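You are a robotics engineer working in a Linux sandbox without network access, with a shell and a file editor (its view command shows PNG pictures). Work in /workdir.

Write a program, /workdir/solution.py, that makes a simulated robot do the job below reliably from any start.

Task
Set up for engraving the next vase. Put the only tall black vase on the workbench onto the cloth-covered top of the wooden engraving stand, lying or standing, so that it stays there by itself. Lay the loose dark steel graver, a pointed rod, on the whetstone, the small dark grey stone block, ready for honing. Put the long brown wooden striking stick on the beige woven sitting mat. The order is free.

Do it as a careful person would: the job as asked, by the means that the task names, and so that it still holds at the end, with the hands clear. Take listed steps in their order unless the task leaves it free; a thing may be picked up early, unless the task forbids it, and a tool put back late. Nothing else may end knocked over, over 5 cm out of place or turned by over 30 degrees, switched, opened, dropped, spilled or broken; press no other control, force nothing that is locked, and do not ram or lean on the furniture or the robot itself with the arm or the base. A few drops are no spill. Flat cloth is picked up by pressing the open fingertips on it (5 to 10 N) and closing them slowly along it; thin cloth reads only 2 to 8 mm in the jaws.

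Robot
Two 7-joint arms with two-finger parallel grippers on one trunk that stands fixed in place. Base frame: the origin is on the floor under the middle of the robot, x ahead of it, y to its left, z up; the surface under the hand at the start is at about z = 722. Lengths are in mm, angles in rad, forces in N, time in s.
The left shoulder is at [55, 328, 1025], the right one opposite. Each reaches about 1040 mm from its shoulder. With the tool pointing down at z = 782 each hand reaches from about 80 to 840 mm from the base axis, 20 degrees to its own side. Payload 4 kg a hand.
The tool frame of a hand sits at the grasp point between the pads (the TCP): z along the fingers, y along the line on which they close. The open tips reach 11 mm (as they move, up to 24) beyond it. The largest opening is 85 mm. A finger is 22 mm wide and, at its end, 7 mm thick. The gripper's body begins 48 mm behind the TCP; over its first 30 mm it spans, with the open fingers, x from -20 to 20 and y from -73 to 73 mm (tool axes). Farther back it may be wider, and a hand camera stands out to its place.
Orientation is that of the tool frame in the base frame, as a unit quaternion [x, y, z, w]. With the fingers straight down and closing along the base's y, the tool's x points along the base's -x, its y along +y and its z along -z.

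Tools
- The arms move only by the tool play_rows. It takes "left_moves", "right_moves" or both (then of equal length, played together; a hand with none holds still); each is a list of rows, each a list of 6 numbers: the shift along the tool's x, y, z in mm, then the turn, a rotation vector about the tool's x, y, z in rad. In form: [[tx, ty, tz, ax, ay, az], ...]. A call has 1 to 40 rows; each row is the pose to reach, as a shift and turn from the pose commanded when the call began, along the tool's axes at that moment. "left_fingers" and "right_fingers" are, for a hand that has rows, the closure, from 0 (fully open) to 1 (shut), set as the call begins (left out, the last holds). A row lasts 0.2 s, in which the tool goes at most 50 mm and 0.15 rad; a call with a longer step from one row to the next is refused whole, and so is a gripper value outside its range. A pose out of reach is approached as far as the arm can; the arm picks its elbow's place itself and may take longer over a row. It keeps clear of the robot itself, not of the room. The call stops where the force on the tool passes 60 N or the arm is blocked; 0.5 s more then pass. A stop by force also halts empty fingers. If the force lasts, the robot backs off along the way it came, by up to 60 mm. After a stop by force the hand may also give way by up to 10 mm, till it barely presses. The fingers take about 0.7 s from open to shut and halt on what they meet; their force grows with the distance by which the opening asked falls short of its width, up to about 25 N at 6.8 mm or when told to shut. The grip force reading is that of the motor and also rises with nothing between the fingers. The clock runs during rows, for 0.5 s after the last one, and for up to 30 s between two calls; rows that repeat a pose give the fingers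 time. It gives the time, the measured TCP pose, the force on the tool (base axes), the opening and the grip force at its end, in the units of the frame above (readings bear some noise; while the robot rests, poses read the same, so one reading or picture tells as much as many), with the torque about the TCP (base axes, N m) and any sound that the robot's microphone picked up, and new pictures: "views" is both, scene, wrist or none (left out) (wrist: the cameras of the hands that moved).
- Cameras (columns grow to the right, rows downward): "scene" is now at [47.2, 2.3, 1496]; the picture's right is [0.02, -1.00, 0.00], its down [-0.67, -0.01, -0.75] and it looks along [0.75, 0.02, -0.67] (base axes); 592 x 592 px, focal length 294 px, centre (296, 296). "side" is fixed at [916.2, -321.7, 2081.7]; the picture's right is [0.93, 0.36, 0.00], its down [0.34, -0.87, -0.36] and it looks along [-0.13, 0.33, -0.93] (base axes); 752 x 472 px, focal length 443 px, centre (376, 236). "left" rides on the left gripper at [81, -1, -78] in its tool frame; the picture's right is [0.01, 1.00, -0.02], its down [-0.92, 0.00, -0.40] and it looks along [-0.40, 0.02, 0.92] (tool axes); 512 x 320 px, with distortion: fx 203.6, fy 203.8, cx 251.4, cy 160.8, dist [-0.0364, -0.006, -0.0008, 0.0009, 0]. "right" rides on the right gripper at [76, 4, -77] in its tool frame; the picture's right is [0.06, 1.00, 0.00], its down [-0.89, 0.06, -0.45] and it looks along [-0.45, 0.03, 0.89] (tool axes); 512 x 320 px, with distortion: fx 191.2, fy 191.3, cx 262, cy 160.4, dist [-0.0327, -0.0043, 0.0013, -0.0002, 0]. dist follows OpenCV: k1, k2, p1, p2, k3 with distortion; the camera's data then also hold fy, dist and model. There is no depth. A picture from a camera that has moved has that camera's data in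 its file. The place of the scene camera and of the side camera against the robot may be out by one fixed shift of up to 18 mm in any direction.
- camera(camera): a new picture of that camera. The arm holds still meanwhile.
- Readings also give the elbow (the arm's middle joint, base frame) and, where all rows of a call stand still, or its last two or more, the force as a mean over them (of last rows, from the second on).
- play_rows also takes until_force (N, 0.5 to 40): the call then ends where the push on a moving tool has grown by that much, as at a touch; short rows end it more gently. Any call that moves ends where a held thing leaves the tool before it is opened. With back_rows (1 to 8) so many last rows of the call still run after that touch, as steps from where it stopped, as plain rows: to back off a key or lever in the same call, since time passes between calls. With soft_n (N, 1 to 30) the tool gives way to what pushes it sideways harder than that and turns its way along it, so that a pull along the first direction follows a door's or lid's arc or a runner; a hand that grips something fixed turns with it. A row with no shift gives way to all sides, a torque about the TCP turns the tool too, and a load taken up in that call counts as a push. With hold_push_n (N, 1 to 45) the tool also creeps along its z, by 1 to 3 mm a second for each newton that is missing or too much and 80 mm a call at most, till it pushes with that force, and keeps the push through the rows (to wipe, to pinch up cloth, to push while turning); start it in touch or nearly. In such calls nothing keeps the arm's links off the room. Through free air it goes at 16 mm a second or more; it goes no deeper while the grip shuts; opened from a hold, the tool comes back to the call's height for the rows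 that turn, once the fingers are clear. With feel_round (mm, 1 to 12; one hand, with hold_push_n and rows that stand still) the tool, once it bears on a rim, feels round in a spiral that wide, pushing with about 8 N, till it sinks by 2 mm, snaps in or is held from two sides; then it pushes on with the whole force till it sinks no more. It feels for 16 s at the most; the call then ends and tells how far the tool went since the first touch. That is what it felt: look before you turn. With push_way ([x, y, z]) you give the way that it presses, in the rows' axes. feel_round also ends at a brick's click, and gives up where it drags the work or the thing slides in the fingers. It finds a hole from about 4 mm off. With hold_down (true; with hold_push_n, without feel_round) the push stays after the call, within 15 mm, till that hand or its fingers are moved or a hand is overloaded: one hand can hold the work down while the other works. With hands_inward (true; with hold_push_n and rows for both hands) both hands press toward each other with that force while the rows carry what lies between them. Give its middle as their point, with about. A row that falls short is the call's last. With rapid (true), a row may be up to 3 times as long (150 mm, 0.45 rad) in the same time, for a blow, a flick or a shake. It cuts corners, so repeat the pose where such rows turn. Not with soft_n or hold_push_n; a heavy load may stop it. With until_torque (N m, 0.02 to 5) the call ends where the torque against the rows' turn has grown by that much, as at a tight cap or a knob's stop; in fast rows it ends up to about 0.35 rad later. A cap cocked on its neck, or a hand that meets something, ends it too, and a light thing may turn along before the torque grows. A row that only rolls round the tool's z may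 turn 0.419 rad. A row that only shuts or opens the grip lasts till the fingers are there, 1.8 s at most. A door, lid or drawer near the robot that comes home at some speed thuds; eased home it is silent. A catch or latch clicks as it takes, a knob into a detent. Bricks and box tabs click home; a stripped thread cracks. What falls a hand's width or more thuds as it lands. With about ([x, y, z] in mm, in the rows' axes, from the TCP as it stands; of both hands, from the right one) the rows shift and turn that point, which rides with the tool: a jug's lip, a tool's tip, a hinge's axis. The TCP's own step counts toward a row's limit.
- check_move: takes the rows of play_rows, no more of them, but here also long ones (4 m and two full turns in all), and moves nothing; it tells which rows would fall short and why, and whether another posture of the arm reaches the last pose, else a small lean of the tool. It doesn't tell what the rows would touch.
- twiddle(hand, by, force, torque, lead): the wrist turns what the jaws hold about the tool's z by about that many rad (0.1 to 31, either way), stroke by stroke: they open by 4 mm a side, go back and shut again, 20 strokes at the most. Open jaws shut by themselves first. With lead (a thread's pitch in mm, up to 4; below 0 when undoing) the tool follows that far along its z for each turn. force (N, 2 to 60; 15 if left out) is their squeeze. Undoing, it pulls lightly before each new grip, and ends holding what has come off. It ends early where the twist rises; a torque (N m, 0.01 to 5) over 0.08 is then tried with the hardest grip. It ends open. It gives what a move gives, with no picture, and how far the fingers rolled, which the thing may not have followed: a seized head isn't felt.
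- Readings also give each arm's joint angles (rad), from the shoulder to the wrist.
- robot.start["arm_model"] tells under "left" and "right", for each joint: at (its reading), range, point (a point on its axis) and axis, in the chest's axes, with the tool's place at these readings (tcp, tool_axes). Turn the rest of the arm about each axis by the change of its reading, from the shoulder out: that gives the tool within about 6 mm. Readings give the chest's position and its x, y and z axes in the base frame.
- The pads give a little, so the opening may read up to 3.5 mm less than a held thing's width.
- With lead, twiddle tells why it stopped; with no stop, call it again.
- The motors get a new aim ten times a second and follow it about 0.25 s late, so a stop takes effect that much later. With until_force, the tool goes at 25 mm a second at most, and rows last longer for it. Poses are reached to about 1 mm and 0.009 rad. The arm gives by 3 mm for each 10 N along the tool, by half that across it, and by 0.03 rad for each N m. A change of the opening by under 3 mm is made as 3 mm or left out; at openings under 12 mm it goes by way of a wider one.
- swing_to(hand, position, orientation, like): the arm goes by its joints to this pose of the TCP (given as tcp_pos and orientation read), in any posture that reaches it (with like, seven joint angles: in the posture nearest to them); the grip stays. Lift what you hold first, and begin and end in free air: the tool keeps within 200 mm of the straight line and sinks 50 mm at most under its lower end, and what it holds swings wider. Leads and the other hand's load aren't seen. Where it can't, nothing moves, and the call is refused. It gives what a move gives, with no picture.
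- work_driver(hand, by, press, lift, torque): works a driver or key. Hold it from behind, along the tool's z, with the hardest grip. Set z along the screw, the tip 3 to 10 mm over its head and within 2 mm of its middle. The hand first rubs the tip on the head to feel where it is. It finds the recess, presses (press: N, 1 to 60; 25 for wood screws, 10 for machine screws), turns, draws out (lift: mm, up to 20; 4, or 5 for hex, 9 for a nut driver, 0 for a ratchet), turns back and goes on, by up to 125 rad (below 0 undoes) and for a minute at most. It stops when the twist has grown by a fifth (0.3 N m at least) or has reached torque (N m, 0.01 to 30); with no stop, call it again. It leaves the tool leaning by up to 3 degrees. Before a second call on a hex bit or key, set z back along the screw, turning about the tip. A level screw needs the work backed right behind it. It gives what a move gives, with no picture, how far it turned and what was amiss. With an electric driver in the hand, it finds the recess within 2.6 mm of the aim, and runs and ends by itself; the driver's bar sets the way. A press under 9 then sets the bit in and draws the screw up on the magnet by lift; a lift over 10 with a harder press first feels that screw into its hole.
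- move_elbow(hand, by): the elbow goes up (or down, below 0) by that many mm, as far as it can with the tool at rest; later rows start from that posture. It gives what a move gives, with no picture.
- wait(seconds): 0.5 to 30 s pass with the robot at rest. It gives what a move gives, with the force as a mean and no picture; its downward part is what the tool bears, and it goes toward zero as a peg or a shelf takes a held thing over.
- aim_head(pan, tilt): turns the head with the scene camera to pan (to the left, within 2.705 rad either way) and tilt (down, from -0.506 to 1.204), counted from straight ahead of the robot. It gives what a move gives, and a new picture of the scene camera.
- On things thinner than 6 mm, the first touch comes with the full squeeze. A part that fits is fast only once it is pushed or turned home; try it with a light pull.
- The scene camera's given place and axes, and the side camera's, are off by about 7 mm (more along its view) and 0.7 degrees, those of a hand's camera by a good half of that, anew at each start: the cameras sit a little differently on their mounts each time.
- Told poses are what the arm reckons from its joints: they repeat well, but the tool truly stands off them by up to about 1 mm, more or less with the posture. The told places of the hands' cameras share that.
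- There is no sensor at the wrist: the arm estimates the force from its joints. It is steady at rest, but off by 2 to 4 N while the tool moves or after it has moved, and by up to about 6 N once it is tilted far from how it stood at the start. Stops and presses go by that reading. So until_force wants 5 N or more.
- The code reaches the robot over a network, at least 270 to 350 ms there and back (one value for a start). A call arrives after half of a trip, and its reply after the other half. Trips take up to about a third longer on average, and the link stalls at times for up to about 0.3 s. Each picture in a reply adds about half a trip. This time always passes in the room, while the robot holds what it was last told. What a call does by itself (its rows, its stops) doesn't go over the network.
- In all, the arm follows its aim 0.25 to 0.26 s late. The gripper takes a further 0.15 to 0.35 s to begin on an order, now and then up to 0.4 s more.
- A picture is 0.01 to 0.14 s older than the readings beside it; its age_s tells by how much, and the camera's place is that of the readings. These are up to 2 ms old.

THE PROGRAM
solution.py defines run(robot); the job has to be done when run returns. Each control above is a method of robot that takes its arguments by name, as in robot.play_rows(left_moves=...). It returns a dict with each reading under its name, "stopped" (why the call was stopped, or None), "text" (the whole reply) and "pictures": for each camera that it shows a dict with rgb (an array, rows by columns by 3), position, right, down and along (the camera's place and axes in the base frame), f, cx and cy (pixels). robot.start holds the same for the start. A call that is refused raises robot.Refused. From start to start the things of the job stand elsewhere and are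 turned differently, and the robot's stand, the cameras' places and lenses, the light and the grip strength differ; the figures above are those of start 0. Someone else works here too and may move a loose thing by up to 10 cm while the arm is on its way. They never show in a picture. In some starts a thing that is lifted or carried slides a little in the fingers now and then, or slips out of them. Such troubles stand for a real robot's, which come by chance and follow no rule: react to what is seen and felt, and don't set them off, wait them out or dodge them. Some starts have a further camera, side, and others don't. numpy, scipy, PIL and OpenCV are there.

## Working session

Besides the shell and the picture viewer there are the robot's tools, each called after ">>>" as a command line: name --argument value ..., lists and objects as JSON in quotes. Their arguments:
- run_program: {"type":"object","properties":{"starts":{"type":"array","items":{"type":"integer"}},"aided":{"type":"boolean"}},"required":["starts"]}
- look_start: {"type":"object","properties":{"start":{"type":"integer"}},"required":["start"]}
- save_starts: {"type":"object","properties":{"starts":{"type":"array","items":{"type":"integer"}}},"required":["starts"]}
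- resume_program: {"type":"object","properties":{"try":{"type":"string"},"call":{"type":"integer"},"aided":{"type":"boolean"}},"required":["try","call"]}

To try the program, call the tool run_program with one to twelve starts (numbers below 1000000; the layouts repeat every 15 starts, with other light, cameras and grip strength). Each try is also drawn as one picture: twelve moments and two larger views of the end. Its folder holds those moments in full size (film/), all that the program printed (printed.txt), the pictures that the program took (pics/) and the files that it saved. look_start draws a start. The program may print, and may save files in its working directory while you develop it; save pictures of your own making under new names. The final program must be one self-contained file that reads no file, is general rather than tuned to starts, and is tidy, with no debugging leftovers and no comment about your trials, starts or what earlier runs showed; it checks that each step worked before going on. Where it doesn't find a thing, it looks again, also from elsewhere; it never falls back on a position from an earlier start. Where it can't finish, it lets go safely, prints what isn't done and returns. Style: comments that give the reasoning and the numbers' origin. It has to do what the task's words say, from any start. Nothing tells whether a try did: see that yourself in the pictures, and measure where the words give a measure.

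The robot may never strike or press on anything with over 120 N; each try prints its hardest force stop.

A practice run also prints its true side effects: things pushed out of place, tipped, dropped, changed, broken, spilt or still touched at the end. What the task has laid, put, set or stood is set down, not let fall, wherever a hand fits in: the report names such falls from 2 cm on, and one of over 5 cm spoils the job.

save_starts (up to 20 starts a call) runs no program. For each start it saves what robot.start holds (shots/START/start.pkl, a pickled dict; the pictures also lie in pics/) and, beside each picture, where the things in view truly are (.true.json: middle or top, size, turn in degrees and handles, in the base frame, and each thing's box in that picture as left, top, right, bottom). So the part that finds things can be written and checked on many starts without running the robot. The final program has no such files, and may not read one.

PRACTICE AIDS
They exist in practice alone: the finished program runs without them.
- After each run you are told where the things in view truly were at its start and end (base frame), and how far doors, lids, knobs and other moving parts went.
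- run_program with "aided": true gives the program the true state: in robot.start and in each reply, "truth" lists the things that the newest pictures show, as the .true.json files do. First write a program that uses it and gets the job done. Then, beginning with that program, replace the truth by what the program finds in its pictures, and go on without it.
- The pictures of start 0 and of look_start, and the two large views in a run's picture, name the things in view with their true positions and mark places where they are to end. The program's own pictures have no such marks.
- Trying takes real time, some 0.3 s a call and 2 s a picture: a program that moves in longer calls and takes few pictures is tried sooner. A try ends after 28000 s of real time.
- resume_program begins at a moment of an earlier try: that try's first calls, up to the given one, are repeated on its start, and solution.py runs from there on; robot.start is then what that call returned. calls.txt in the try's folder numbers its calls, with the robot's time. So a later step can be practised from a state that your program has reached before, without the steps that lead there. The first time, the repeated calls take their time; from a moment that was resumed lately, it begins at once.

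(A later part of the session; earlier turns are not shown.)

```bash
cd /workdir && sed -n 420,800p dev/c_job.py
```

```text
        arm, away = self.way_out
        arm.rest(1.0)   # jaws that have lost their thing take this long to shut
        while len(self.trail) > 1 and arm.holding:
            arm.move(self.trail.pop(), 60)
        if self.trail and arm.holding:
            arm.feel(self.trail[0].raised(-10), 8, speed=20)
        elif self.trail:
            away = Leg(arm.pose.raised(40).backed(40), 0)
        self.leave(arm, away)

    # ---- the steps: each tells whether it found its work done

    def take_bearings(self):
        """Finds the bench's height with the shut fingertips, then sets the head's camera right by a hand's."""
        self.survey("mat", "stand", "vase")
        plan = self.planner.bench()
        if plan is None:
            raise Trouble("no arm reaches the mat")
        self.begin(plan)
        arm, (high, low, down) = plan.arm, plan.legs
        self.way_out = (arm, high)
        arm.move(low.pose)
        if not arm.feel(down.pose.raised(-25), 6):
            raise Trouble("the bench was not felt")
        self.room.bench = arm.pose.p[2] - TIP - MAT_THICKNESS
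        self.leave(arm, high)
        self.survey("mat")
        from_head = self.things["mat"]
        self.measure("mat", self.close_views(from_head.p, 420))
        self.eyes.shifts["scene"] += self.things["mat"].p - from_head.p
        self.measure_stand()
        return True

    def measure_stand(self):
        self.survey("stand", "vase")
        self.stand_from_head = self.things["stand"]
        self.measure("stand", self.close_views(top_point(self.stand_from_head, -20), 380))

    def stand_moved(self, held=None):
        """Whether the head sees it elsewhere. An arm may hide half of it, so that takes a very good fit."""
        view = self.eyes.far_view(held=held)
        here = self.eyes.find("stand", view, self.stand_from_head, -np.inf, radius=10)
        return self.eyes.find("stand", view, self.stand_from_head, max(here.score, FOUND) + BETTER) is not None

    def vase_round(self):
        before = self.things["vase"]
        self.survey("vase")
        if self.room.on_stand(self.things["vase"].p):
            if self.room.on_stand(before.p):   # the hand knew better than the head how far off it stands
                self.room.note("vase", before)
            return True
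        if self.stand_moved():
            self.measure_stand()
        plan = self.approach("vase", self.planner.vase)
        arm, (_, grip, slid, _, high, above, down, away) = plan.arm, plan.legs
        # The vase tips at a push of 1 N, far less than the arm feels, and falls once its neck has
        # been pushed by 85 mm. Steps of 40 mm cannot do that.
        shift = self.close_in(plan, "vase", grip.pose.backed(80))
        shift = self.close_in(plan, "vase", grip.pose.backed(40).shifted(shift))
        self.go_in(plan, grip.pose.shifted(shift))
        self.grip(arm, NECK_WIDTHS)
        self.carry(arm, [arm.pose.raised(8), slid.pose.raised(15)], 20)
        self.carry(arm, [high.pose, above.pose, down.pose.raised(40)], 100)
        if self.stand_moved(to_base(arm.pose, down.held)):
            raise Trouble("the stand is no longer where it was")
        self.lower(arm, down.pose, 9)
        self.room.note("vase", plan.outcome)
        self.leave(arm, away)
        return False

    def rake(self, plan):
        arm, (_, above, on, end, away) = plan.arm, plan.legs
        self.close_in(plan, "stick", above.pose)
        # Either the tips come to bear on the stick, or they wedge it nearer and sink behind it.
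        bearing_on = arm.feel(on.pose.raised(10 - STICK[0, 2]), 5, speed=10)
        press = dict(hold_push_n=10, push_way=(-UP @ arm.pose.R).tolist()) if bearing_on else {}
        # The whole 8 s of a call: the press follows only slowly if the stick rolls under the tips.
        pull = (end.pose.p - on.pose.p) * [1, 1, 0]
        stopped = arm.play(arm.rows(arm.pose.shifted(pull), 1, eased=False), **press)
        self.way_out = (arm, away._replace(pose=arm.pose.raised(70).backed(50)))
        if stopped:
            raise Trouble(f"raking the stick stopped: {stopped}")
        arm.move(arm.pose.raised(40).backed(15), 40)
        self.leave(*self.way_out)

    def stick_round(self):
        self.survey("mat", "stick")
        stick, mat = self.things["stick"], self.things["mat"]
        if (np.abs(mat.own(stick.ends())[:, :2]) < np.abs(MAT).min(axis=0)).all():
            return True
        self.measure("stick", self.close_views(stick.p))
        for _ in range(5):
            plan = self.approach("stick", self.planner.stick)
            if plan.kind == "rake":
                self.rake(plan)
            else:
                _, grip, *legs, down, away = plan.legs
                self.close_in(plan, "stick", grip.pose)
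                self.grip(plan.arm, STICK_WIDTHS)
                self.carry(plan.arm, [leg.pose for leg in legs], 100)
                self.lower(plan.arm, down.pose, 7)
                self.leave(plan.arm, away)
            self.room.note("stick", plan.outcome)
            if plan.kind == "carry":
                break
            self.measure("stick", [self.eyes.hand_view(plan.arm)])
        return False

    def graver_rests(self, view):
        """Whether it shows at the height of the stone's top, its balance point well inside the edges."""
        stone = self.things["stone"]
        graver = self.eyes.find("graver", view, Thing(stone.place([0, 0, STONE[0, 2]])), EXPECTED, radius=30)
        return graver and (np.abs(stone.own(graver.place([GRAVER_BALANCE, 0, 0]))[:2]) < STONE[1, :2] - 6).all()

    def graver_round(self):
        self.survey("stone")
        view = self.measure("stone", self.close_views(self.things["stone"].p, 260))
        if "graver" in self.things and self.graver_rests(view):
            return True
        self.survey("graver")
        plan = self.approach("graver", self.planner.graver)
        arm, (_, grip, high, above, _, _) = plan.arm, plan.legs
        graver = self.things["graver"]
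        held = to_tool(grip.pose, rod_balls(graver))
        self.close_in(plan, "graver", grip.pose.raised(15))
        # The rod is only 11 mm thick: feel for the bench, and close just clear of it.
        if not arm.feel(grip.pose.raised(-10), 6, speed=10):
            raise Trouble("the bench was not felt beside the graver")
        arm.move(arm.pose.raised(3))
        self.grip(arm, GRAVER_WIDTHS)
        self.carry(arm, [high.pose, above.pose], 120)
        self.measure("stone", [self.eyes.hand_view(arm, to_base(arm.pose, held))])
        layings = sorted(self.planner.graver_layings(graver, grip.pose),
                         key=lambda legs: legs[0].pose.gap(arm.pose)[1] > np.pi / 2)
        laying = first(legs for legs in layings if arm.rehearse(arm.joints, legs, 5))
        if laying is None:
            raise Trouble("the stone is out of this hand's reach")
        above, down, away = laying
        self.carry(arm, [above.pose, down.pose.raised(15)], 100)
        self.lower(arm, down.pose, 5)
        self.confirm("stone", self.eyes.hand_view(arm, to_base(arm.pose, held)), self.things["stone"])
        self.leave(arm, away)
        return False

    def withdraw(self):
        self.park()
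        return True

    # ---- all of it

    def persist(self, step):
        """Repeats a step till it finds its work done; tells whether it came to that."""
        for _ in range(ROUNDS):
            try:
                self.recover()
                if step():
                    return True
            except Trouble as trouble:
                print(f"Setback: {trouble}.")
        return False

    def run(self):
        # The vase goes first, since it stands in the way to the rest.
        steps = {"the vase onto the stand": self.vase_round, "the stick onto the mat": self.stick_round,
                 "the graver onto the whetstone": self.graver_round}
        undone = list(steps)
        if self.persist(self.take_bearings):
            for _ in range(2):   # the second pass sees to it that the later work has undone nothing
                undone = [name for name, step in steps.items() if not self.persist(step)]
        self.persist(self.withdraw)
        print("Not done: " + "; ".join(undone) + "." if undone else "Vase, stick and graver are in their places.")


def run(robot):
    Job(robot).run()
```

```bash
cd /workdir && cat dev/b_vision.py
```

```text
# ---------------------------------------------------------------- seeing
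# A thing is found by laying its outline on the picture, in many poses, and comparing the colour
# just inside the outline with that just outside. Differences of logarithms of red, green and
# blue do not change with exposure or colour cast, and those of hue hardly change in shadow.

LIGHT, RED, YELLOW = np.array([1, 1, 1]) / 3, np.array([1, -1, 0]), np.array([0, 1, -1])


def outline(*paths):
    """The outline of a slab whose corners (x, y, low z, high z) are passed anticlockwise.

    Like every outline it is a function that gives points and outward normals for many eyes.
    """
    points, normals = [], []
    for path in paths:
        for a, b in zip(path, path[1:]):
            count = int(np.sqrt(np.linalg.norm((b - a)[:3]))) + 1   # the root gives short edges a say
            points.extend(np.linspace(a, b, 2 * count + 1)[1::2])
            normals.extend([way(bearing(b - a) - np.pi / 2)] * count)
    points, normals = np.float32(points), np.float32(normals)

    def rim(eyes):
        # A side that faces the eye ends at its lower edge, any other at its upper edge.
        facing = eyes @ normals.T > (points[:, :3] * normals).sum(axis=1)
        return np.where(facing[..., None], points[:, :3], points[:, [0, 1, 3]]), normals[None]
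    return rim


def mirrored(path):
    return path[::-1] * [1, -1, 1, 1]


def sheet_rim(corners, height, slope=0.0):
    path = np.column_stack([corners, height + slope * corners[:, [0, 0]]])
    return outline(np.vstack([path, path[0]]))


def rod_rim(shape, rounded=0.0):
    side = np.column_stack([shape[:, 0], -shape[:, 1], np.outer(shape[:, 2], [rounded, 1 - rounded])])
    return outline(np.vstack([side, mirrored(side), side[0]]))


def jaws_rim():
    """The dark pads and the backs of the fully open fingers; x along the fingers, z toward the camera."""
    pad = np.array([(-26, 42.5, -11, -11), (8, 42.5, -11, -11), (9, 43.5, 11, 11), (-26, 44, 11, 11)])
    back = np.array([(x, y, 11, 11) for x, y in ((-2, 53.4), (-27, 53.4), (-35, 59), (-34, 72), (-38, 75.3), (-48, 75.3))])
    return outline(pad, back, mirrored(pad), mirrored(back))


def round_about(eyes, angles, radii, heights):
    """Points on circles about the z axis, at angles counted from the side that faces each eye."""
    angles = np.float32(np.arctan2(eyes[:, 1:2], eyes[:, :1]) + angles)
    outward = np.stack([np.cos(angles), np.sin(angles), 0 * angles], axis=-1)
    return outward * radii[:, None] + heights[:, None] * UP, outward


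def vase_rim(eyes):
    """Where the lines of sight graze the vase; at the foot also its near edge, at the crown the far one."""
    side, arc = np.r_[50:220:20, 225:395:7], np.linspace(-1.2, 1.2, 7)
    heights = np.r_[side, side, 0 * arc + 2, 0 * arc + VASE[-1, 0] - 2]
    radii, below, above = (np.interp(heights + d, *VASE.T) for d in (0, -6, 6))
    grazing = (radii + (above - below) / 12 * (eyes[:, 2:] - heights)) / np.hypot(eyes[:, :1], eyes[:, 1:2])
    angles = np.arccos(np.clip(grazing, -0.8, 0.8))
    angles[:, :len(side)] *= -1
    angles[:, 2 * len(side):] = np.r_[arc, arc + np.pi]
    return round_about(eyes, angles, radii, heights)


def ring_rim(eyes):
    heights, radii = np.repeat(RING, 12, axis=0).T
    points, outward = round_about(eyes, np.tile(np.linspace(-1.3, 1.3, 12), 2), radii, heights)
    return points, (outward - UP) * np.repeat([0.7, -0.7], 12)[:, None]


def line_doubts(colour, light):
    """Rims and edges make thin lines like a graver, but they run on, or they part unlike surfaces."""
    doubts = 0
    for x in GRAVER[[0, -1], 0] * 1.3:   # cuts of 3 mm steps across its line, 19 mm beyond each end
        cut = colour(np.linspace((x, -30, 5), (x, 30, 5), 21))
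        ridge = np.nan_to_num(cut[:, 4:-4] - np.maximum(cut[:, :-8], cut[:, 8:])).max(axis=1, initial=0)
        doubts += 0.25 * np.tanh(ridge ** 2 / 2)
    beside = np.array(list(itertools.product((-45, -20, 5, 30), (13, 20), [5])))
    return doubts + 0.5 * np.nan_to_num(np.tanh((light(beside) - light(beside * [1, -1, 1])) ** 2)).mean(axis=1)


# A way in which a thing can show. Each cue is an outline and the change of colour that marks
# it, scaled so that a clear edge comes to 1 or more. `mesh` is the spacing of the search, about
# a quarter of the thing's width; `length` is 0 if its bearing does not matter; `spread` is by
# how much its size may differ from the shape's.
Guise = namedtuple("Guise", "cues mesh length spread shape doubts", defaults=(None, None))
BROWN = RED + 0.3 * YELLOW
GUISES = {
    "mat": [Guise([(sheet_rim(MAT, MAT_THICKNESS), 10 * YELLOW + 2 * LIGHT)], 40, 600, 0.06)],
    "stand": [Guise([(sheet_rim(CLOTH, TOP_HEIGHT, TOP_SLOPE), 5 * LIGHT)], 20, 560, 0.0)],
    "vase": [Guise([(vase_rim, 4 * (RED + YELLOW) - 3 * LIGHT), (ring_rim, 5 * BROWN)], 10, 0, 0.0)],
    "stick": [Guise([(rod_rim(shape), 7 * BROWN)], 13, 272, 0.1, shape) for shape in (STICK, STICK_ON_EDGE)],
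    # The stone is a violet grey; the cases and the phone near it are as dark, but green or blue.
    "stone": [Guise([(rod_rim(STONE), 6 * (RED - YELLOW) - 1.5 * LIGHT)], 13, 110, 0.1, STONE)],
    # Steel mirrors, so the graver may be lighter or darker than the bench, but it is always browner.
    "graver": [Guise([(rod_rim(GRAVER[:-1], rounded=0.3), 18 * BROWN - LIGHT),
                      (rod_rim(GRAVER[-2:], rounded=0.4), 3 * LIGHT)], 5, 125, 0.04, GRAVER, line_doubts)],
}
JAWS = Guise([(jaws_rim(), -3 * LIGHT)], 3, 0, 0.15)
# A thing is found where over half of its outline shows. Less will do where it is expected, and
# still less to see that it has not moved.
FOUND, EXPECTED, STILL_THERE = 0.55, 0.42, 0.25
BETTER = 0.15           # a lead of one fit over another that shadows and grain do not explain


def level(height):
    return Pose(UP * height, np.eye(3))


def disc(centre, radius, mesh):
    """Spots all over a level disc."""
    line = np.arange(-(radius // mesh), radius // mesh + 1) * mesh
    spots = np.stack(np.meshgrid(line, line, [0.0]), axis=-1).reshape(-1, 3)
    return centre + spots[np.linalg.norm(spots, axis=1) <= radius]


class View:
    """A picture, its camera, and the bodies that may stand between it and a thing."""

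    def __init__(self, picture, bodies):
        self.eye = np.array(picture["position"], float)
        self.axes = np.array([picture["right"], picture["down"], picture["along"]], float)
        self.focal = float(picture["f"]), float(picture.get("fy", picture["f"]))
        self.centre = float(picture["cx"]) - 0.5, float(picture["cy"]) - 0.5   # OpenCV counts from a pixel's middle
        self.lens = [float(k) for k in picture.get("dist", ())]
        # The blur and the 6 grey levels added keep the grain of dark places from ruling.
        self.colours = np.log(cv2.GaussianBlur(np.float32(picture["rgb"]), (0, 0), 0.8) + 6)
        self.bodies = bodies

    def pixels(self, points):
        """Columns and rows of points given in the camera's axes."""
        depth = np.maximum(points[..., 2], 1)
        x, y = points[..., 0] / depth, points[..., 1] / depth
        if self.lens:
            k1, k2, p1, p2, k3 = self.lens
            square = np.minimum(x * x + y * y, 3)   # farther out than 60 degrees the polynomial folds back
            gain = 1 + square * (k1 + square * (k2 + square * k3)) + 2 * np.clip(p1 * y + p2 * x, -0.02, 0.02)
            x, y = x * gain + p2 * square, y * gain + p1 * square
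        return np.float32(self.focal[0] * x + self.centre[0]), np.float32(self.focal[1] * y + self.centre[1])

    def sample(self, image, points):
        return cv2.remap(image, *self.pixels(points), cv2.INTER_LINEAR, borderValue=np.nan)

    def hidden(self, ignore):
        """The pixels that the bodies cover."""
        body = np.vstack([body for name, body in self.bodies.items() if name not in ignore])
        mask = np.zeros(self.colours.shape[:2], np.uint8)
        circle = np.array([way(angle)[:2] for angle in np.arange(12) * np.pi / 6])
        for centre, radius in zip((body[:, :3] - self.eye) @ self.axes.T, body[:, 3]):
            if centre[2] > radius:
                across = np.linalg.svd(centre[None])[2][1:]
                cv2.fillConvexPoly(mask, np.int32(np.column_stack(self.pixels(centre + radius * circle @ across))), 1)
        return mask > 0

    def misplacement(self, tool):
        """How sure it is where this hand camera truly sits, and that place against the told one.

        The told place is good to some 5 mm only, but the open fingers in the picture are exact.
        """
        axes = pointing(0, 0).T
        own = copy.copy(self)
        own.eye, own.axes = (self.eye - tool.p) @ tool.R @ axes, self.axes @ tool.R @ axes
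        jaws = Fit(own, False, JAWS, level(0)).best(disc(0, 18, JAWS.mesh))
        return jaws.score, axes @ (jaws.own(own.eye) - own.eye)


class Fit:
    """Seeks a guise on a plane, the `ground`, in one view. A pose is a row (x, y, yaw, scale)."""

    def __init__(self, view, hidden, guise, ground, scale=1.0, refuted=()):
        self.view, self.guise, self.ground, self.scale, self.refuted = view, guise, ground, scale, refuted
        *self.images, self.light = (np.where(hidden, np.nan, view.colours @ np.float32(colour))
                                    for _, colour in [*guise.cues, (None, LIGHT)])

    def feet(self, poses):
        normal = self.ground.R[:, 2]
        return np.column_stack([poses[:, :2], (self.ground.p @ normal - poses[:, :2] @ normal[:2]) / normal[2]])

    def scores(self, poses, reach, rough=False):
        """The mean contrast, from -1 to 1, between `reach` mm inside the outline and as far outside."""
        view, scales = self.view, poses[:, 3, None, None]
        axes, offsets = self.ground.R @ turn(np.outer(poses[:, 2], UP)), self.feet(poses) - view.eye
        eyes = np.float32(-offsets[:, None] @ axes / scales)[:, 0]
        to_camera = np.float32(axes.transpose(0, 2, 1) @ view.axes.T * scales)
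        origins = np.float32(offsets @ view.axes.T)[:, None]
        votes = []
        for (rim, _), image in zip(self.guise.cues[:1 if rough else None], self.images):
            points, normals = rim(eyes)
            some = slice(None, None, points.shape[1] // 12 if rough else 1)
            points = np.float32(points[:, some]) @ to_camera + origins
            # An edge is spread over about 3 pixels.
            steps = np.float32(normals[:, some]) @ to_camera * np.maximum(reach, 1.7 * points[..., 2:] / view.focal[0])
            votes.append(np.tanh(view.sample(image, points - steps) - view.sample(image, points + steps)))
        votes = np.hstack(votes)
        # A hidden point counts as a fifth of a missing one: a glimpse of some edge is not yet the thing.
        scores = np.nansum(votes, axis=1) / (votes.shape[1] - 0.8 * np.isnan(votes).sum(axis=1))
        if self.guise.doubts and not rough:
            scores -= self.guise.doubts(lambda points: view.sample(self.images[0], points @ to_camera + origins),
                                        lambda points: view.sample(self.light, points @ to_camera + origins))
        for spot in self.refuted:   # each look in vain gives the runners-up their turn
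            scores -= 0.1 * (np.linalg.norm(poses[:, :2] - spot[:2], axis=1) < 50)
        # Where a thing's ends do not both show, it keeps the size that it had.
        return scores - 0.4 * np.abs(poses[:, 3] - self.scale)

    def best(self, spots):
        """The thing that fits best, on or near one of these spots."""
        _, mesh, length, spread, shape, _ = self.guise
        swing = 2.5 / length if length else 0.0   # the turn that moves its ends by a little over 1 mm
        # First with a dozen points of the outline, and through half a turn: end for end it is much the same.
        poses = np.vstack([np.column_stack([spots[:, :2], np.tile([yaw, self.scale], (len(spots), 1))])
                           for yaw in np.arange(0, np.pi, swing * mesh or np.pi)])
        scores = np.concatenate([self.scores(part, 0.8 * mesh, rough=True)
                                 for part in np.array_split(poses, len(poses) // 4000 + 1)])
        changes = {(0, 0, np.pi * flip, 0.6 * spread * size) for flip in (False, length > 0) for size in (-1, 0, 1)}
        poses = (poses[np.argsort(-scores)[:800], None] + sorted(changes)).reshape(-1, 4)
        scores = self.scores(poses, 0.8 * mesh)
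        # Then ever fewer of the best ones climb, in ever smaller steps.
        moves = np.unique(np.array(list(itertools.product((-1, 0, 1), repeat=4))) * [1, 1, swing, spread / mesh], axis=0)
        for count, step in zip((80, 40, 20, 10, 6, 4, 2), mesh * 0.5 * 0.62 ** np.arange(7)):
            tried = poses[np.argsort(-scores)[:count], None] + moves * step
            tried[..., 3] = np.clip(tried[..., 3], 1 - spread, 1 + spread)
            scores = self.scores(tried.reshape(-1, 4), float(step)).reshape(len(tried), -1)
            poses, scores = tried[np.arange(len(tried)), scores.argmax(axis=1)], scores.max(axis=1)
        i = scores.argmax()
        return Thing(self.feet(poses)[i], wrap(poses[i, 2]), poses[i, 3], shape, scores[i])


class Eyes:
    """Takes pictures and finds the things in them."""

    def __init__(self, robot, room, arms):
        self.robot, self.room, self.arms = robot, room, arms
        self.shifts = {"scene": np.zeros(3), "side": np.zeros(3)}   # corrections to these cameras' told places
        # The surest reading of each hand camera's place so far; under 0.62 the told place is kept.
        self.hand_shifts = {arm: (0.62, np.zeros(3)) for arm in arms}
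        self.refuted = {name: [] for name in GUISES}   # spots where a closer look showed no such thing

    def picture(self, camera, held):
        # 15 mm more all round allow for how well the things' places are known.
        bodies = {name: balls(tree.data, radii + 15) for name, (tree, radii) in self.room.bodies.items() if name in GUISES}
        bodies.update({arm.side: arm.body(arm.joints, arm.opening) for arm in self.arms})
        if held is not None:
            bodies["held"] = held
        return View(self.robot.camera(camera=camera)["pictures"][camera], bodies)

    def far_view(self, camera="scene", held=None):
        """A picture from the head or the side. `held` is the body of what is being carried."""
        view = self.picture(camera, held)
        view.eye += self.shifts[camera]
        return view

    def hand_view(self, arm, held=None):
        arm.rest(0.5)   # a picture is a little older than its pose, so the hand has to be still
        view = self.picture(arm.side, held)
        view.bodies[arm.side] = to_base(arm.pose, hand_cover(arm.opening))
        if arm.opening > FULL_OPENING - 1:
            self.hand_shifts[arm] = max(self.hand_shifts[arm], view.misplacement(arm.pose), key=lambda pair: pair[0])
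        view.eye += arm.pose.R @ self.hand_shifts[arm][1]
        return view

    def places(self, name, near, radius, mesh):
        """The planes on which a thing is sought, and the spots on each."""
        room, things = self.room, self.room.things
        bench = level(room.bench + MAT_THICKNESS / 2)   # midway between bare bench, paper and mat
        if near:
            yield Pose(near.p, room.lean(near.p)), disc(near.p, radius, mesh)
        elif name == "mat":   # it lies somewhere in the arms' reach, the rest in reach of someone who sits on it
            yield bench, disc(way(0) * 750, 750, mesh)
        else:
            yield bench, disc(things["mat"].p, 750, mesh)
            if name == "vase":
                top = top_point(things["stand"], -40)
                yield Pose(top, room.lean(top)), disc(top, 150, mesh)

    def find(self, name, view, near=None, least=FOUND, radius=150):
        """The thing as this view shows it, anywhere or near where it was (it may be moved by 100 mm); or None."""
        # Nothing that lies on the bench hides the tall things, nor does the stone hide what lies on it.
        ignore = {name, "stand", "stick", "stone"} if name in ("vase", "stand") else {name}
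        hidden = view.hidden(ignore | ({"stone"} if near and name == "graver" else set()))
        knowledge = dict(scale=near.scale) if near else dict(refuted=self.refuted[name])
        thing = max((Fit(view, hidden, guise, ground, **knowledge).best(spots) for guise in GUISES[name]
                     for ground, spots in self.places(name, near, radius, guise.mesh)), key=lambda thing: thing.score)
        if name == "mat":   # it is much the same either way round: its x is to point away from the robot
            thing = thing._replace(yaw=wrap(thing.yaw, np.pi))
        return thing if thing.score > least else None

    def confirm(self, name, view, thing):
        """The thing as this view shows it at its old place; None if it is gone or fits clearly better elsewhere."""
        here = self.find(name, view, thing, STILL_THERE, radius=10)
        if here is None or self.find(name, view, thing, here.score + BETTER):
            return None
        # A part of a long outline tells little about the place along it, but much about the rest.
        if name != "vase" and (abs(thing.own(here.p)[1]) > 12 or abs(wrap(here.yaw - thing.yaw, np.pi)) > 0.15):
            return None
        return here
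```

```bash
cd /workdir && cat dev/ed.py dev/lg.sh dev/mk.sh dev/rb.py dev/fake.py; ls; ls dev
```

```text
def sub(f,a,b):
    s=open(f).read(); assert s.count(a)==1,(f,a,s.count(a)); open(f,'w').write(s.replace(a,b))
A,B,C='/workdir/dev/a_motion.py','/workdir/dev/b_vision.py','/workdir/dev/c_job.py'
#!/bin/bash
# compact log: lg.sh run [from [to]]
awk -v a=${2:-0} -v b=${3:-9999} '/^[0-9]+ /{n=$1} n>=a && n<=b' /workdir/runs/$1/log.txt | grep -E '^[0-9]+ |truth|^   see|^   plan|^##' | grep -v -E "swing_to.*\]  $" | sed -E "s/ q=\[([^,]*), ([^,]*), [^,]*, ([^,]*),[^]]*\]/ el=\3/; s/play_rows //; s/stopped in row ([0-9]+) \([a-z]+ hand\): the force on the tool changed.*/TOUCH r\1/; s/\{'(left|right)_fingers': ([0-9.]{1,4})[0-9]*\}/f\2/; s/\{\} //; s/camera \{'camera': '([a-z]+)'\}/cam \1/; s/'until_force': /uf/; s/, / /g" | cut -c1-200
#!/bin/bash
# mk.sh aided|log|final
cd /workdir
case $1 in
 aided) cat dev/a_motion.py dev/b_stub.py dev/c_job.py dev/z_log.py > solution.py;;
 log) cat dev/a_motion.py dev/b_vision.py dev/c_job.py dev/z_log.py dev/z_eyes.py > solution.py;;
 final) cat dev/a_motion.py dev/b_vision.py dev/c_job.py > solution.py;;
esac
python3 -m py_compile solution.py && wc -l solution.py
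# rebuild a Job from a logged shot
import sys,glob,pickle,time,types,os
sys.path.insert(0,'/workdir/dev')
for f in ('a_motion','b_vision','c_job'): exec(compile(open(f'/workdir/dev/{f}.py').read(),f,'exec'))
from mont import montage
np.set_printoptions(precision=2,suppress=True,linewidth=200)
ST=pickle.load(open('/workdir/shots/0/start.pkl','rb'))
def shots(r): return pickle.load(open(glob.glob(f'/workdir/runs/*{r}/shots.pkl')[-1] if '/' not in r else r+'/shots.pkl','rb'))
def th(t):
    if t is None: return None
    t=Thing(*t)
    if t.shape is not None: t=t._replace(shape=[s for s in(STICK,STICK_ON_EDGE,GRAVER,STONE) if s.shape==t.shape.shape and np.allclose(s,t.shape,atol=2.5)][0])
    return t
def setq(a,q,op=85.1):
    p=a.forward(np.array(q))[0];a.reading=dict(a.reading);a.reading.update({a.side+'_joint angles':q,a.side+'_tcp_pos':p.p,a.side+'_orientation':Rotation.from_matrix(p.R).as_quat(),a.side+'_gripper_width':op})
def job(v):
    J=Job(types.SimpleNamespace(start=ST));J.room.bench=v['bench']
    for n in sorted(v['things'],key=lambda n:n!='stand'): J.room.note(n,th(v['things'][n]))
    for a in J.arms:
        h=1.15*a.outward;q=next(a.postures(Pose(a.shoulder+way(h)*340+UP*130,pointing(h,np.pi/2))));J.room.put(a.side,a.body(q,85))
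        setq(a,*v['arms'][a.side][1:3])
    return J
def view_of(v):
    V=View(v['pic'],dict(v['bodies']));V.eye=v['eye'].copy();return V
def draw(view,room,name,t,im,k,col):
    g=[g for g in GUISES[name] if g.shape is t.shape][0]
    R=(room.lean(t.p) if name=='vase' else np.eye(3))@turn(UP*t.yaw)
    for rim,_ in g.cues:
        P=rim(np.float32((view.eye-t.p)@R/t.scale)[None])[0][0]*t.scale@R.T+t.p
        for u,w in zip(*view.pixels((P-view.eye)@view.axes.T)): cv2.circle(im,(int((u+.5)*k),int((w+.5)*k)),1,col,-1)
def show(v,label='',k=1,finds=None):
    V=view_of(v);J=job(v);rgb=v['pic']['rgb'].copy();finds=finds or [(f[0],th(f[-1])) for f in v['finds']]
    n=finds[0][0];h=V.hidden((n,'stand','stick','stone') if n in('vase','stand') else (n,));rgb[h,2]=np.minimum(rgb[h,2],215)+40
    im=cv2.resize(rgb,None,fx=k,fy=k,interpolation=cv2.INTER_CUBIC)
    for i,(n,t) in enumerate(finds): draw(V,J.room,n,t,im,k,[(255,0,0),(0,255,0),(255,255,0)][i%3])
    cv2.putText(im,label+' '+' '.join('%.2f'%t.score for n,t in finds),(3,im.shape[0]-6),0,.5,(255,255,0));return im
if __name__=='__main__':  # run:k,k,k ...
    ims=[]
    for a in sys.argv[1:]:
        r,ks=a.split(':');S=shots(r)
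        ims+=[show(S[int(k)],f'{r} #{k}',float(os.environ.get('K',1))) for k in ks.split(',')]
    montage(ims,min(len(ims),int(os.environ.get('C',3))),'/tmp/m.png')
# offline planner test with truth
import sys,pickle,time,types,json
sys.path.insert(0,'/workdir/dev')
from summ import truth
for f in ('a_motion','b_vision','c_job','z_log'): exec(open(f'/workdir/dev/{f}.py').read())
np.set_printoptions(precision=2,suppress=True,linewidth=200)
def setup(s):
    st=pickle.load(open(f'/workdir/shots/{s}/start.pkl','rb'));J=Job(types.SimpleNamespace(start=st))
    T={('stand top' if 'top' in t else t['name']):t for t in truth(s)}
    J.room.bench=T['graver']['foot_top_z'][0]
    for n in ('stand','mat','vase','stick','stone','graver'): J.room.note(n,true_thing(n,T))
    for a in J.arms:
        h=1.15*a.outward;pose=Pose(a.shoulder+way(h)*340+UP*130,pointing(h,np.pi/2));q=next(a.postures(pose));a.route(q)
        a.reading=dict(st);a.reading[a.side+'_joint angles']=q;J.room.put(a.side,a.body(q,85))
    return J
def desc(p):
    if not p: return 'NONE'
    g=p.legs[1].pose
    try: n=len(p.arm.route(p.posture))
    except Trouble: n='NOROUTE'
    return f"{p.arm.side} {p.kind} pitch {np.degrees(np.arcsin(-g.R[2,2])):.0f} end {p.legs[-2].pose.p.round()} route {n}"
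if __name__=='__main__':
  for s in range(15):
    J=setup(s);o=[]
    for name,pl in(('vase',J.planner.vase),('stick',J.planner.stick),('graver',J.planner.graver)):
        t=time.time();p=pl(J.things[name]);o.append(f'{name}: {desc(p)} {time.time()-t:.1f}s')
        if name=='vase': J.room.note('vase',Thing(top_point(J.things['stand'],-65,50)))
    print(s,' | '.join(o))
__pycache__
dev
pics
runs
shots
solution.py
start0
a_motion.py
b_stub.py
b_vision.py
base0.py
c_job.py
c_job_old.py
cam.py
ed.py
ex1.py
ex2.py
ex3.py
ex4.py
ex5.py
fake.py
kin0.py
lg.sh
mk.sh
mont.py
rb.py
sol_017.py
summ.py
t1.py
t10.py
t2.py
t3.py
t4.py
t5.py
t6.py
t7.py
t8.py
t9.py
v1.py
v2.py
v3.py
v4.py
v5.py
v6.py
v7.py
vt.py
wt.py
z_eyes.py
z_log.py
```

```bash
cd /workdir && ls runs | tail -14; cat dev/z_log.py dev/z_eyes.py
```

```text
016_start6
016_start67
017_start101
017_start102
017_start103
017_start104
017_start105
017_start106
017_start107
017_start108
017_start109
017_start110
017_start111
017_start112


import pickle,time,traceback
TRUTH={};SHOTS=[];LOG=[]
def true_thing(name,T):
    if name=='stand':
        t=T['stand top'];return Thing(np.array(t['top'])-UP*338,np.radians(t['yaw']+90))
    if name=='mat':
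        c=np.array(T['sitting mat']['own_corners']);d=c[2]-c[1]+c[3]-c[0]
        return Thing(np.r_[T['sitting mat']['centre'][:2],c[0,2]-2],bearing(c[3]-c[2])-np.pi/2+0.008)
    t=T[{'vase':'plain vase','stick':'striking stick','graver':'graver','stone':'whetstone'}[name]];c=np.array(t['centre'])
    if name=='vase':
        if c[2]>1150: return Thing(c-turn(-TOP_SLOPE*way(np.radians(T['stand top']['yaw']+180)))@UP*202)
        return Thing(c-UP*202)
    return Thing(np.r_[c[:2],t['foot_top_z'][0]],np.radians(t['yaw'])+(np.pi if name=='stick' else 0),t['size'][0]/{'stick':272,'graver':125,'stone':96}[name],{'stick':STICK_ON_EDGE if 45<t['tilt']<135 else STICK,'graver':GRAVER,'stone':STONE}[name])
class Spy:
    def __init__(s,r):
        s.r=r;s.start=r.start;s.Refused=r.Refused;s.n=0;s.take(r.start)
    def take(s,rep):
        for t in rep.get('truth') or []:
            k='stand top' if 'top' in t else t['name']
            o=TRUTH.get(k)
            if o and k in('plain vase','striking stick','graver','whetstone','sitting mat') and np.linalg.norm(np.subtract(o['centre'],t['centre']))>3: LOG.append(f"   truth {k} {t['centre']} yaw {t.get('yaw')} tilt {t.get('tilt')}")
            TRUTH[k]=t
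    def __getattr__(s,n):
        def f(**k):
            try: rep=getattr(s.r,n)(**k);s.n+=1
            except s.Refused as e: LOG.append(f"## refused {n} {np.round(k.get('like',0),2)} {e}");raise
            if 'like' in k and np.abs(np.subtract(k['like'],rep[k['hand']+'_joint angles'])).max()>0.25 and min(abs(k['like'][1]),abs(k['like'][5]))>0.1: LOG.append(f"## posture {np.round(k['like'],2)} {rep[k['hand']+'_joint angles']}")
            h=k.get('hand') or ('left' if 'left_moves' in k else 'right' if 'right_moves' in k else None)
            if h: LOG.append(f"{s.n} t={rep['t']} {n} {h} {({a:b for a,b in k.items() if a.endswith('fingers') or a in('until_force','hold_push_n')})} p={rep[h+'_tcp_pos']} F={rep[h+'_ft_force']} w={rep[h+'_gripper_width']} q={rep[h+'_joint angles']} {rep['stopped'] or ''} {[l for l in rep['text'].splitlines() if 'sound' in l or 'heard' in l or 'short' in l] or ''}")
            else: LOG.append(f"{s.n} {n} {k}")
            s.take(rep);return rep
        return f
_run=run;_print=print
def print(*a): _print(*a);LOG.append('## '+' '.join(map(str,a)))
def run(robot):
    t=time.process_time()
    try: _run(Spy(robot))
    except Exception: print(traceback.format_exc())
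    print('cpu %.0f'%(time.process_time()-t))
    pickle.dump(SHOTS,open('shots.pkl','wb'));open('log.txt','w').write('\n'.join(LOG)+'\n')


_pic=Eyes.picture;_find=Eyes.find;_ps=Planner.stick;_pv=Planner.vase
def picture(s,camera,held):
    r=s.robot;got={}
    class R:
        def camera(_,**k): rep=r.camera(**k);got.update(rep['pictures']);return rep
    s.robot=R();v=_pic(s,camera,held);s.robot=r
    v.rec=dict(camera=camera,pic=got[camera],truth=dict(TRUTH),bench=s.room.bench,finds=[],things={k:tuple(t) for k,t in s.room.things.items()},arms={a.side:(tuple(a.pose),a.joints,a.opening) for a in s.arms},call=r.n)
    v.k=len(SHOTS);SHOTS.append(v.rec);return v
def find(s,name,view,near=None,least=FOUND,radius=150):
    t=_find(s,name,view,near,-9,radius);view.rec.update(eye=view.eye.copy(),bodies=view.bodies)
    view.rec['finds'].append((name,near and tuple(near),least,radius,tuple(t)))
    LOG.append(f"   see #{view.k} {view.rec['camera']} {name} {'all' if near is None else radius} p={t.p.round().astype(int).tolist()} yaw={np.degrees(t.yaw):.0f} k={t.scale:.2f}{' edge' if t.shape is STICK_ON_EDGE else ''} s={t.score:.2f}/{least:.2f}")
    return t if t.score>least else None
def ps(s,t):
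    p=_ps(s,t);LOG.append(f"   plan stick {p and (p.arm.side,p.kind,t.own(p.legs[2].pose.p).round().tolist())}");return p
def pv(s,t):
    p=_pv(s,t);LOG.append(f"   plan vase {p and (p.arm.side,p.kind,s.things['stand'].own(p.legs[-2].pose.p).round().tolist())}");return p
Eyes.picture=picture;Eyes.find=find;Planner.stick=ps;Planner.vase=pv
```

```bash
cd /workdir && R=$(ls runs | grep 017 | grep 110); grep -n -i "left the tool" runs/$R/log.txt | cut -c1-400; cat runs/$R/printed.txt | head; R=$(ls runs | grep 017 | grep 104); cat runs/$R/printed.txt | head -20
```

```text
115:86 t=209.3 play_rows right {} p=[1016.9, -450.0, 777.7] F=[-0.8, 3.0, 2.0] w=0.0 q=[-0.127, 1.508, -0.36, 0.421, 1.117, 0.394, -1.028] stopped in row 2 (right hand): the held thing left the tool; the commanded pose is now the measured one 
116:## Setback: the right arm stopped: stopped in row 2 (right hand): the held thing left the tool; the commanded pose is now the measured one.
118:88 t=212.0 play_rows right {} p=[1017.1, -449.9, 778.1] F=[-0.3, 2.3, 1.9] w=0.0 q=[-0.127, 1.508, -0.361, 0.419, 1.115, 0.396, -1.026] stopped in row 1 (right hand): the held thing left the tool; the commanded pose is now the measured one 
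119:## Setback: the right arm stopped: stopped in row 1 (right hand): the held thing left the tool; the commanded pose is now the measured one.
Setback: the right arm stopped: stopped in row 2 (right hand): the held thing left the tool; the commanded pose is now the measured one.
Setback: the right arm stopped: stopped in row 1 (right hand): the held thing left the tool; the commanded pose is now the measured one.
Vase, stick and graver are in their places.
cpu 20
Setback: no arm can get at the stick.
Setback: no arm can get at the stick.
Setback: no arm can get at the stick.
Setback: no arm can get at the stick.
Vase, stick and graver are in their places.
cpu 45
```

```bash
cd /workdir && dev/lg.sh 017_start110 76 100; echo; dev/lg.sh 017_start104 55 140 | grep -E "see|plan|##" | head -60
```

```text
80 t=197.3 right {uf8} p=[1032.7 -447.0 759.3] F=[-0.8 2.7 3.8] w=74.9 el=0.267  
81 wait {'seconds': 0.5}
82 cam right
   see #15 right stick 10 p=[1022 -443 724] yaw=159 k=1.00 s=0.74/0.25
   see #15 right stick 150 p=[1021 -442 724] yaw=159 k=1.00 s=0.74/0.89
83 t=201.7 right f1.0 p=[1032.8 -447.2 759.0] F=[-0.6 2.2 4.4] w=45.2 el=0.253  
84 t=205.1 right p=[1016.0 -444.9 760.2] F=[2.3 2.8 -2.1] w=44.9 el=0.422  
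85 wait {'seconds': 1.0}
86 t=209.3 right p=[1016.9 -450.0 777.7] F=[-0.8 3.0 2.0] w=0.0 el=0.421 stopped in row 2 (right hand): the held thing left the tool; the commanded pose is now the measured one 
## Setback: the right arm stopped: stopped in row 2 (right hand): the held thing left the tool; the commanded pose is now the measured one.
87 wait {'seconds': 1.0}
88 t=212.0 right p=[1017.1 -449.9 778.1] F=[-0.3 2.3 1.9] w=0.0 el=0.419 stopped in row 1 (right hand): the held thing left the tool; the commanded pose is now the measured one 
## Setback: the right arm stopped: stopped in row 1 (right hand): the held thing left the tool; the commanded pose is now the measured one.
91 cam scene
   see #16 scene mat all p=[632 -176 724] yaw=-2 k=1.00 s=0.85/0.55
   see #16 scene stick all p=[1009 -415 724] yaw=162 k=1.00 s=0.91/0.55
94 t=228.6 right f0.0 p=[820.5 -398.4 879.9] F=[-0.1 0.6 1.3] w=85.1 el=1.508  
95 wait {'seconds': 0.5}
96 cam right
   see #17 right stick 150 p=[1012 -418 724] yaw=161 k=1.00 s=0.89/0.42
   plan stick ('right' 'carry' [1.0 4.0 44.0])
99 t=237.2 right f0.11 p=[982.6 -411.7 838.6] F=[1.0 0.3 2.2] w=75.2 el=0.789  
100 wait {'seconds': 0.5}

   see #10 scene stand 10 p=[984 124 727] yaw=-5 k=1.00 s=0.89/-inf
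   see #10 scene stand 150 p=[984 124 727] yaw=-6 k=1.00 s=0.89/1.04
   see #11 scene vase all p=[671 -99 727] yaw=0 k=1.00 s=0.88/0.55
   see #12 scene stand 10 p=[984 124 727] yaw=-5 k=1.00 s=0.89/-inf
   see #12 scene stand 150 p=[984 124 727] yaw=-5 k=1.00 s=0.89/1.04
   plan vase ('left' 'carry' [-124.0 48.0 680.0])
   see #13 left vase 150 p=[679 -101 727] yaw=0 k=1.00 s=0.77/0.42
   plan vase ('left' 'carry' [-124.0 48.0 680.0])
   see #14 left vase 10 p=[677 -99 727] yaw=0 k=1.00 s=0.72/0.25
   see #14 left vase 150 p=[677 -99 727] yaw=0 k=1.00 s=0.72/0.87
   see #15 left vase 10 p=[677 -100 727] yaw=0 k=1.00 s=0.63/0.25
   see #15 left vase 150 p=[677 -100 727] yaw=0 k=1.00 s=0.63/0.78
   see #16 scene stand 10 p=[984 125 727] yaw=-5 k=1.00 s=0.74/-inf
   see #16 scene stand 150 p=[984 125 727] yaw=-5 k=1.00 s=0.74/0.89
   see #17 scene vase all p=[891 174 1055] yaw=0 k=1.00 s=0.78/0.55
   see #18 scene mat all p=[643 86 727] yaw=-5 k=1.00 s=0.80/0.55
   see #18 scene stick all p=[1075 -163 727] yaw=103 k=0.99 s=0.82/0.55
   see #19 right stick 150 p=[1092 -169 727] yaw=104 k=0.99 s=0.79/0.42
   plan stick None
## Setback: no arm can get at the stick.
   see #20 scene mat all p=[643 86 727] yaw=-5 k=1.00 s=0.80/0.55
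   see #20 scene stick all p=[1074 -164 727] yaw=103 k=0.99 s=0.83/0.55
   see #21 right stick 150 p=[1092 -169 727] yaw=104 k=0.99 s=0.79/0.42
   plan stick None
## Setback: no arm can get at the stick.
   see #22 scene mat all p=[643 88 727] yaw=-5 k=1.00 s=0.80/0.55
   see #22 scene stick all p=[1075 -163 727] yaw=103 k=0.99 s=0.81/0.55
   see #23 right stick 150 p=[1092 -169 727] yaw=104 k=0.99 s=0.79/0.42
   plan stick None
## Setback: no arm can get at the stick.
   see #24 scene mat all p=[643 86 727] yaw=-5 k=1.00 s=0.80/0.55
   see #24 scene stick all p=[1075 -164 727] yaw=103 k=0.99 s=0.82/0.55
   see #25 right stick 150 p=[1092 -169 727] yaw=104 k=0.99 s=0.79/0.42
   plan stick None
## Setback: no arm can get at the stick.
   see #26 scene mat all p=[643 86 727] yaw=-5 k=1.00 s=0.80/0.55
   see #26 scene stick all p=[1075 -163 727] yaw=103 k=0.99 s=0.82/0.55
   see #27 right stick 150 p=[1092 -170 727] yaw=104 k=0.99 s=0.79/0.42
   plan stick ('right' 'rake' [80.0 29.0 46.0])
   see #28 right stick 150 p=[1090 -170 727] yaw=104 k=1.00 s=0.69/0.42
   plan stick ('right' 'rake' [51.0 29.0 46.0])
```

```bash
cd /workdir && grep -n -B8 -A3 "nothing was felt" runs/017_start106/log.txt | cut -c1-230; for r in runs/017_*; do grep -B3 -E "until_force': 9" $r/log.txt | grep -E "^[0-9]+ t" | sed -E 's/q=\[[^]]*\]//' | cut -c1-150; done
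```

```text
119-89 t=193.2 play_rows left {} p=[676.7, -95.8, 1095.9] F=[0.4, 2.9, -9.6] w=44.1 q=[0.599, 0.668, -0.007, 1.868, -0.005, -0.965, 0.012]  
120-90 t=198.0 play_rows left {} p=[677.0, -93.8, 1470.8] F=[-0.2, 2.2, -11.4] w=42.9 q=[0.557, 0.309, -0.059, 1.126, 0.017, 0.127, -0.002]  
121-91 t=204.0 play_rows left {} p=[886.0, 204.9, 1471.0] F=[-0.9, 0.8, -11.0] w=42.9 q=[0.145, 0.545, -0.007, 0.838, -0.016, 0.099, 0.033]  
122-92 t=205.3 play_rows left {} p=[886.5, 204.3, 1450.6] F=[-0.4, 2.4, -10.2] w=42.9 q=[0.168, 0.536, 0.031, 0.918, -0.021, 0.026, 0.012]  
123-93 camera {'camera': 'scene'}
124-   see #16 scene stand 10 p=[974, 150, 729] yaw=-3 k=1.00 s=0.78/-inf
125-   see #16 scene stand 150 p=[974, 150, 729] yaw=-3 k=1.00 s=0.78/0.93
126-94 t=210.2 play_rows left {'until_force': 9} p=[884.3, 204.3, 1405.1] F=[-0.2, 1.3, -3.9] w=42.9 q=[0.166, 0.527, 0.023, 1.089, -0.017, -0.147, 0.014]  
127:## Setback: nothing was felt under the thing.
128-95 wait {'seconds': 1.0}
129-96 t=214.1 play_rows left {} p=[887.5, 205.3, 1464.8] F=[0.8, 2.4, -10.5] w=42.9 q=[0.134, 0.546, -0.023, 0.857, 0.007, 0.075, 0.024]  
130-97 wait {'seconds': 1.0}
62 t=138.5 play_rows right {'until_force': 9} p=[674.0, -30.3, 1073.1] F=[2.7, 3.1, -2.5] w=44.0  stopped in row 18 (right hand): the force on the too
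95 t=211.0 play_rows left {'until_force': 9} p=[893.4, 275.6, 1408.3] F=[3.7, 0.9, -2.1] w=44.4  stopped in row 16 (left hand): the force on the tool 
58 t=142.5 play_rows right {'until_force': 9} p=[873.4, -62.8, 1395.4] F=[0.1, 1.0, -6.1] w=44.5  stopped in row 18 (right hand): the force on the too
59 t=129.7 play_rows right {'until_force': 9} p=[678.5, 82.9, 1077.8] F=[1.3, -0.2, -2.5] w=44.1  stopped in row 18 (right hand): the force on the too
92 t=205.9 play_rows left {'until_force': 9} p=[850.9, 418.6, 1417.0] F=[-1.6, -0.9, -5.9] w=45.2  stopped in row 15 (left hand): the force on the too
62 t=138.8 play_rows right {'until_force': 9} p=[674.2, -102.4, 1078.1] F=[2.7, 0.8, -5.0] w=43.5  stopped in row 18 (right hand): the force on the to
95 t=216.4 play_rows left {'until_force': 9} p=[888.6, 193.6, 1404.2] F=[-0.1, -1.5, -2.4] w=43.2  stopped in row 18 (left hand): the force on the too
61 t=140.2 play_rows right {'until_force': 9} p=[646.1, -32.8, 1074.5] F=[1.6, 0.7, -1.1] w=44.1  stopped in row 18 (right hand): the force on the too
95 t=218.6 play_rows left {'until_force': 9} p=[858.4, 276.2, 1405.5] F=[1.6, -0.8, -5.4] w=44.1  stopped in row 18 (left hand): the force on the tool
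60 t=133.2 play_rows right {'until_force': 9} p=[676.8, -98.8, 1079.0] F=[0.0, 2.9, -2.0] w=43.7  stopped in row 18 (right hand): the force on the too
94 t=210.2 play_rows left {'until_force': 9} p=[884.3, 204.3, 1405.1] F=[-0.2, 1.3, -3.9] w=42.9   
137 t=312.2 play_rows left {'until_force': 9} p=[885.2, 204.0, 1407.3] F=[0.6, 1.0, -3.4] w=43.7  stopped in row 18 (left hand): the force on the tool
59 t=131.8 play_rows right {'until_force': 9} p=[628.7, -2.6, 1065.4] F=[0.7, 0.2, -1.9] w=44.7  stopped in row 18 (right hand): the force on the tool
91 t=207.3 play_rows left {'until_force': 9} p=[831.6, 304.3, 1392.1] F=[-3.7, -0.6, -1.2] w=43.7  stopped in row 18 (left hand): the force on the too
58 t=128.5 play_rows right {'until_force': 9} p=[664.1, -43.4, 1080.3] F=[-0.7, -0.2, -3.8] w=43.9  stopped in row 18 (right hand): the force on the t
91 t=201.8 play_rows left {'until_force': 9} p=[876.0, 267.1, 1413.3] F=[-0.4, -1.3, -2.5] w=44.3  stopped in row 17 (left hand): the force on the too
60 t=135.3 play_rows right {'until_force': 9} p=[658.2, -55.8, 1062.3] F=[3.1, 0.7, -7.0] w=44.0  stopped in row 18 (right hand): the force on the too
92 t=208.0 play_rows left {'until_force': 9} p=[867.1, 255.9, 1390.3] F=[0.8, 0.1, -2.5] w=44.0  stopped in row 18 (left hand): the force on the tool 
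57 t=134.2 play_rows right {'until_force': 9} p=[884.6, -167.3, 1407.9] F=[-1.1, 1.1, -3.9] w=44.6  stopped in row 17 (right hand): the force on the t
63 t=146.2 play_rows right {'until_force': 9} p=[700.3, 30.0, 1064.5] F=[-0.3, -1.6, -4.6] w=44.5  stopped in row 18 (right hand): the force on the to
96 t=224.2 play_rows left {'until_force': 9} p=[880.0, 356.5, 1392.7] F=[-3.5, 0.0, 0.0] w=43.5  stopped in row 18 (left hand): the force on the tool 
58 t=129.3 play_rows right {'until_force': 9} p=[712.7, 39.0, 1076.8] F=[0.7, 3.6, -3.4] w=43.7  stopped in row 18 (right hand): the force on the tool
91 t=203.9 play_rows left {'until_force': 9} p=[884.5, 373.2, 1405.0] F=[-1.6, -0.1, -0.1] w=42.8  stopped in row 18 (left hand): the force on the too
```

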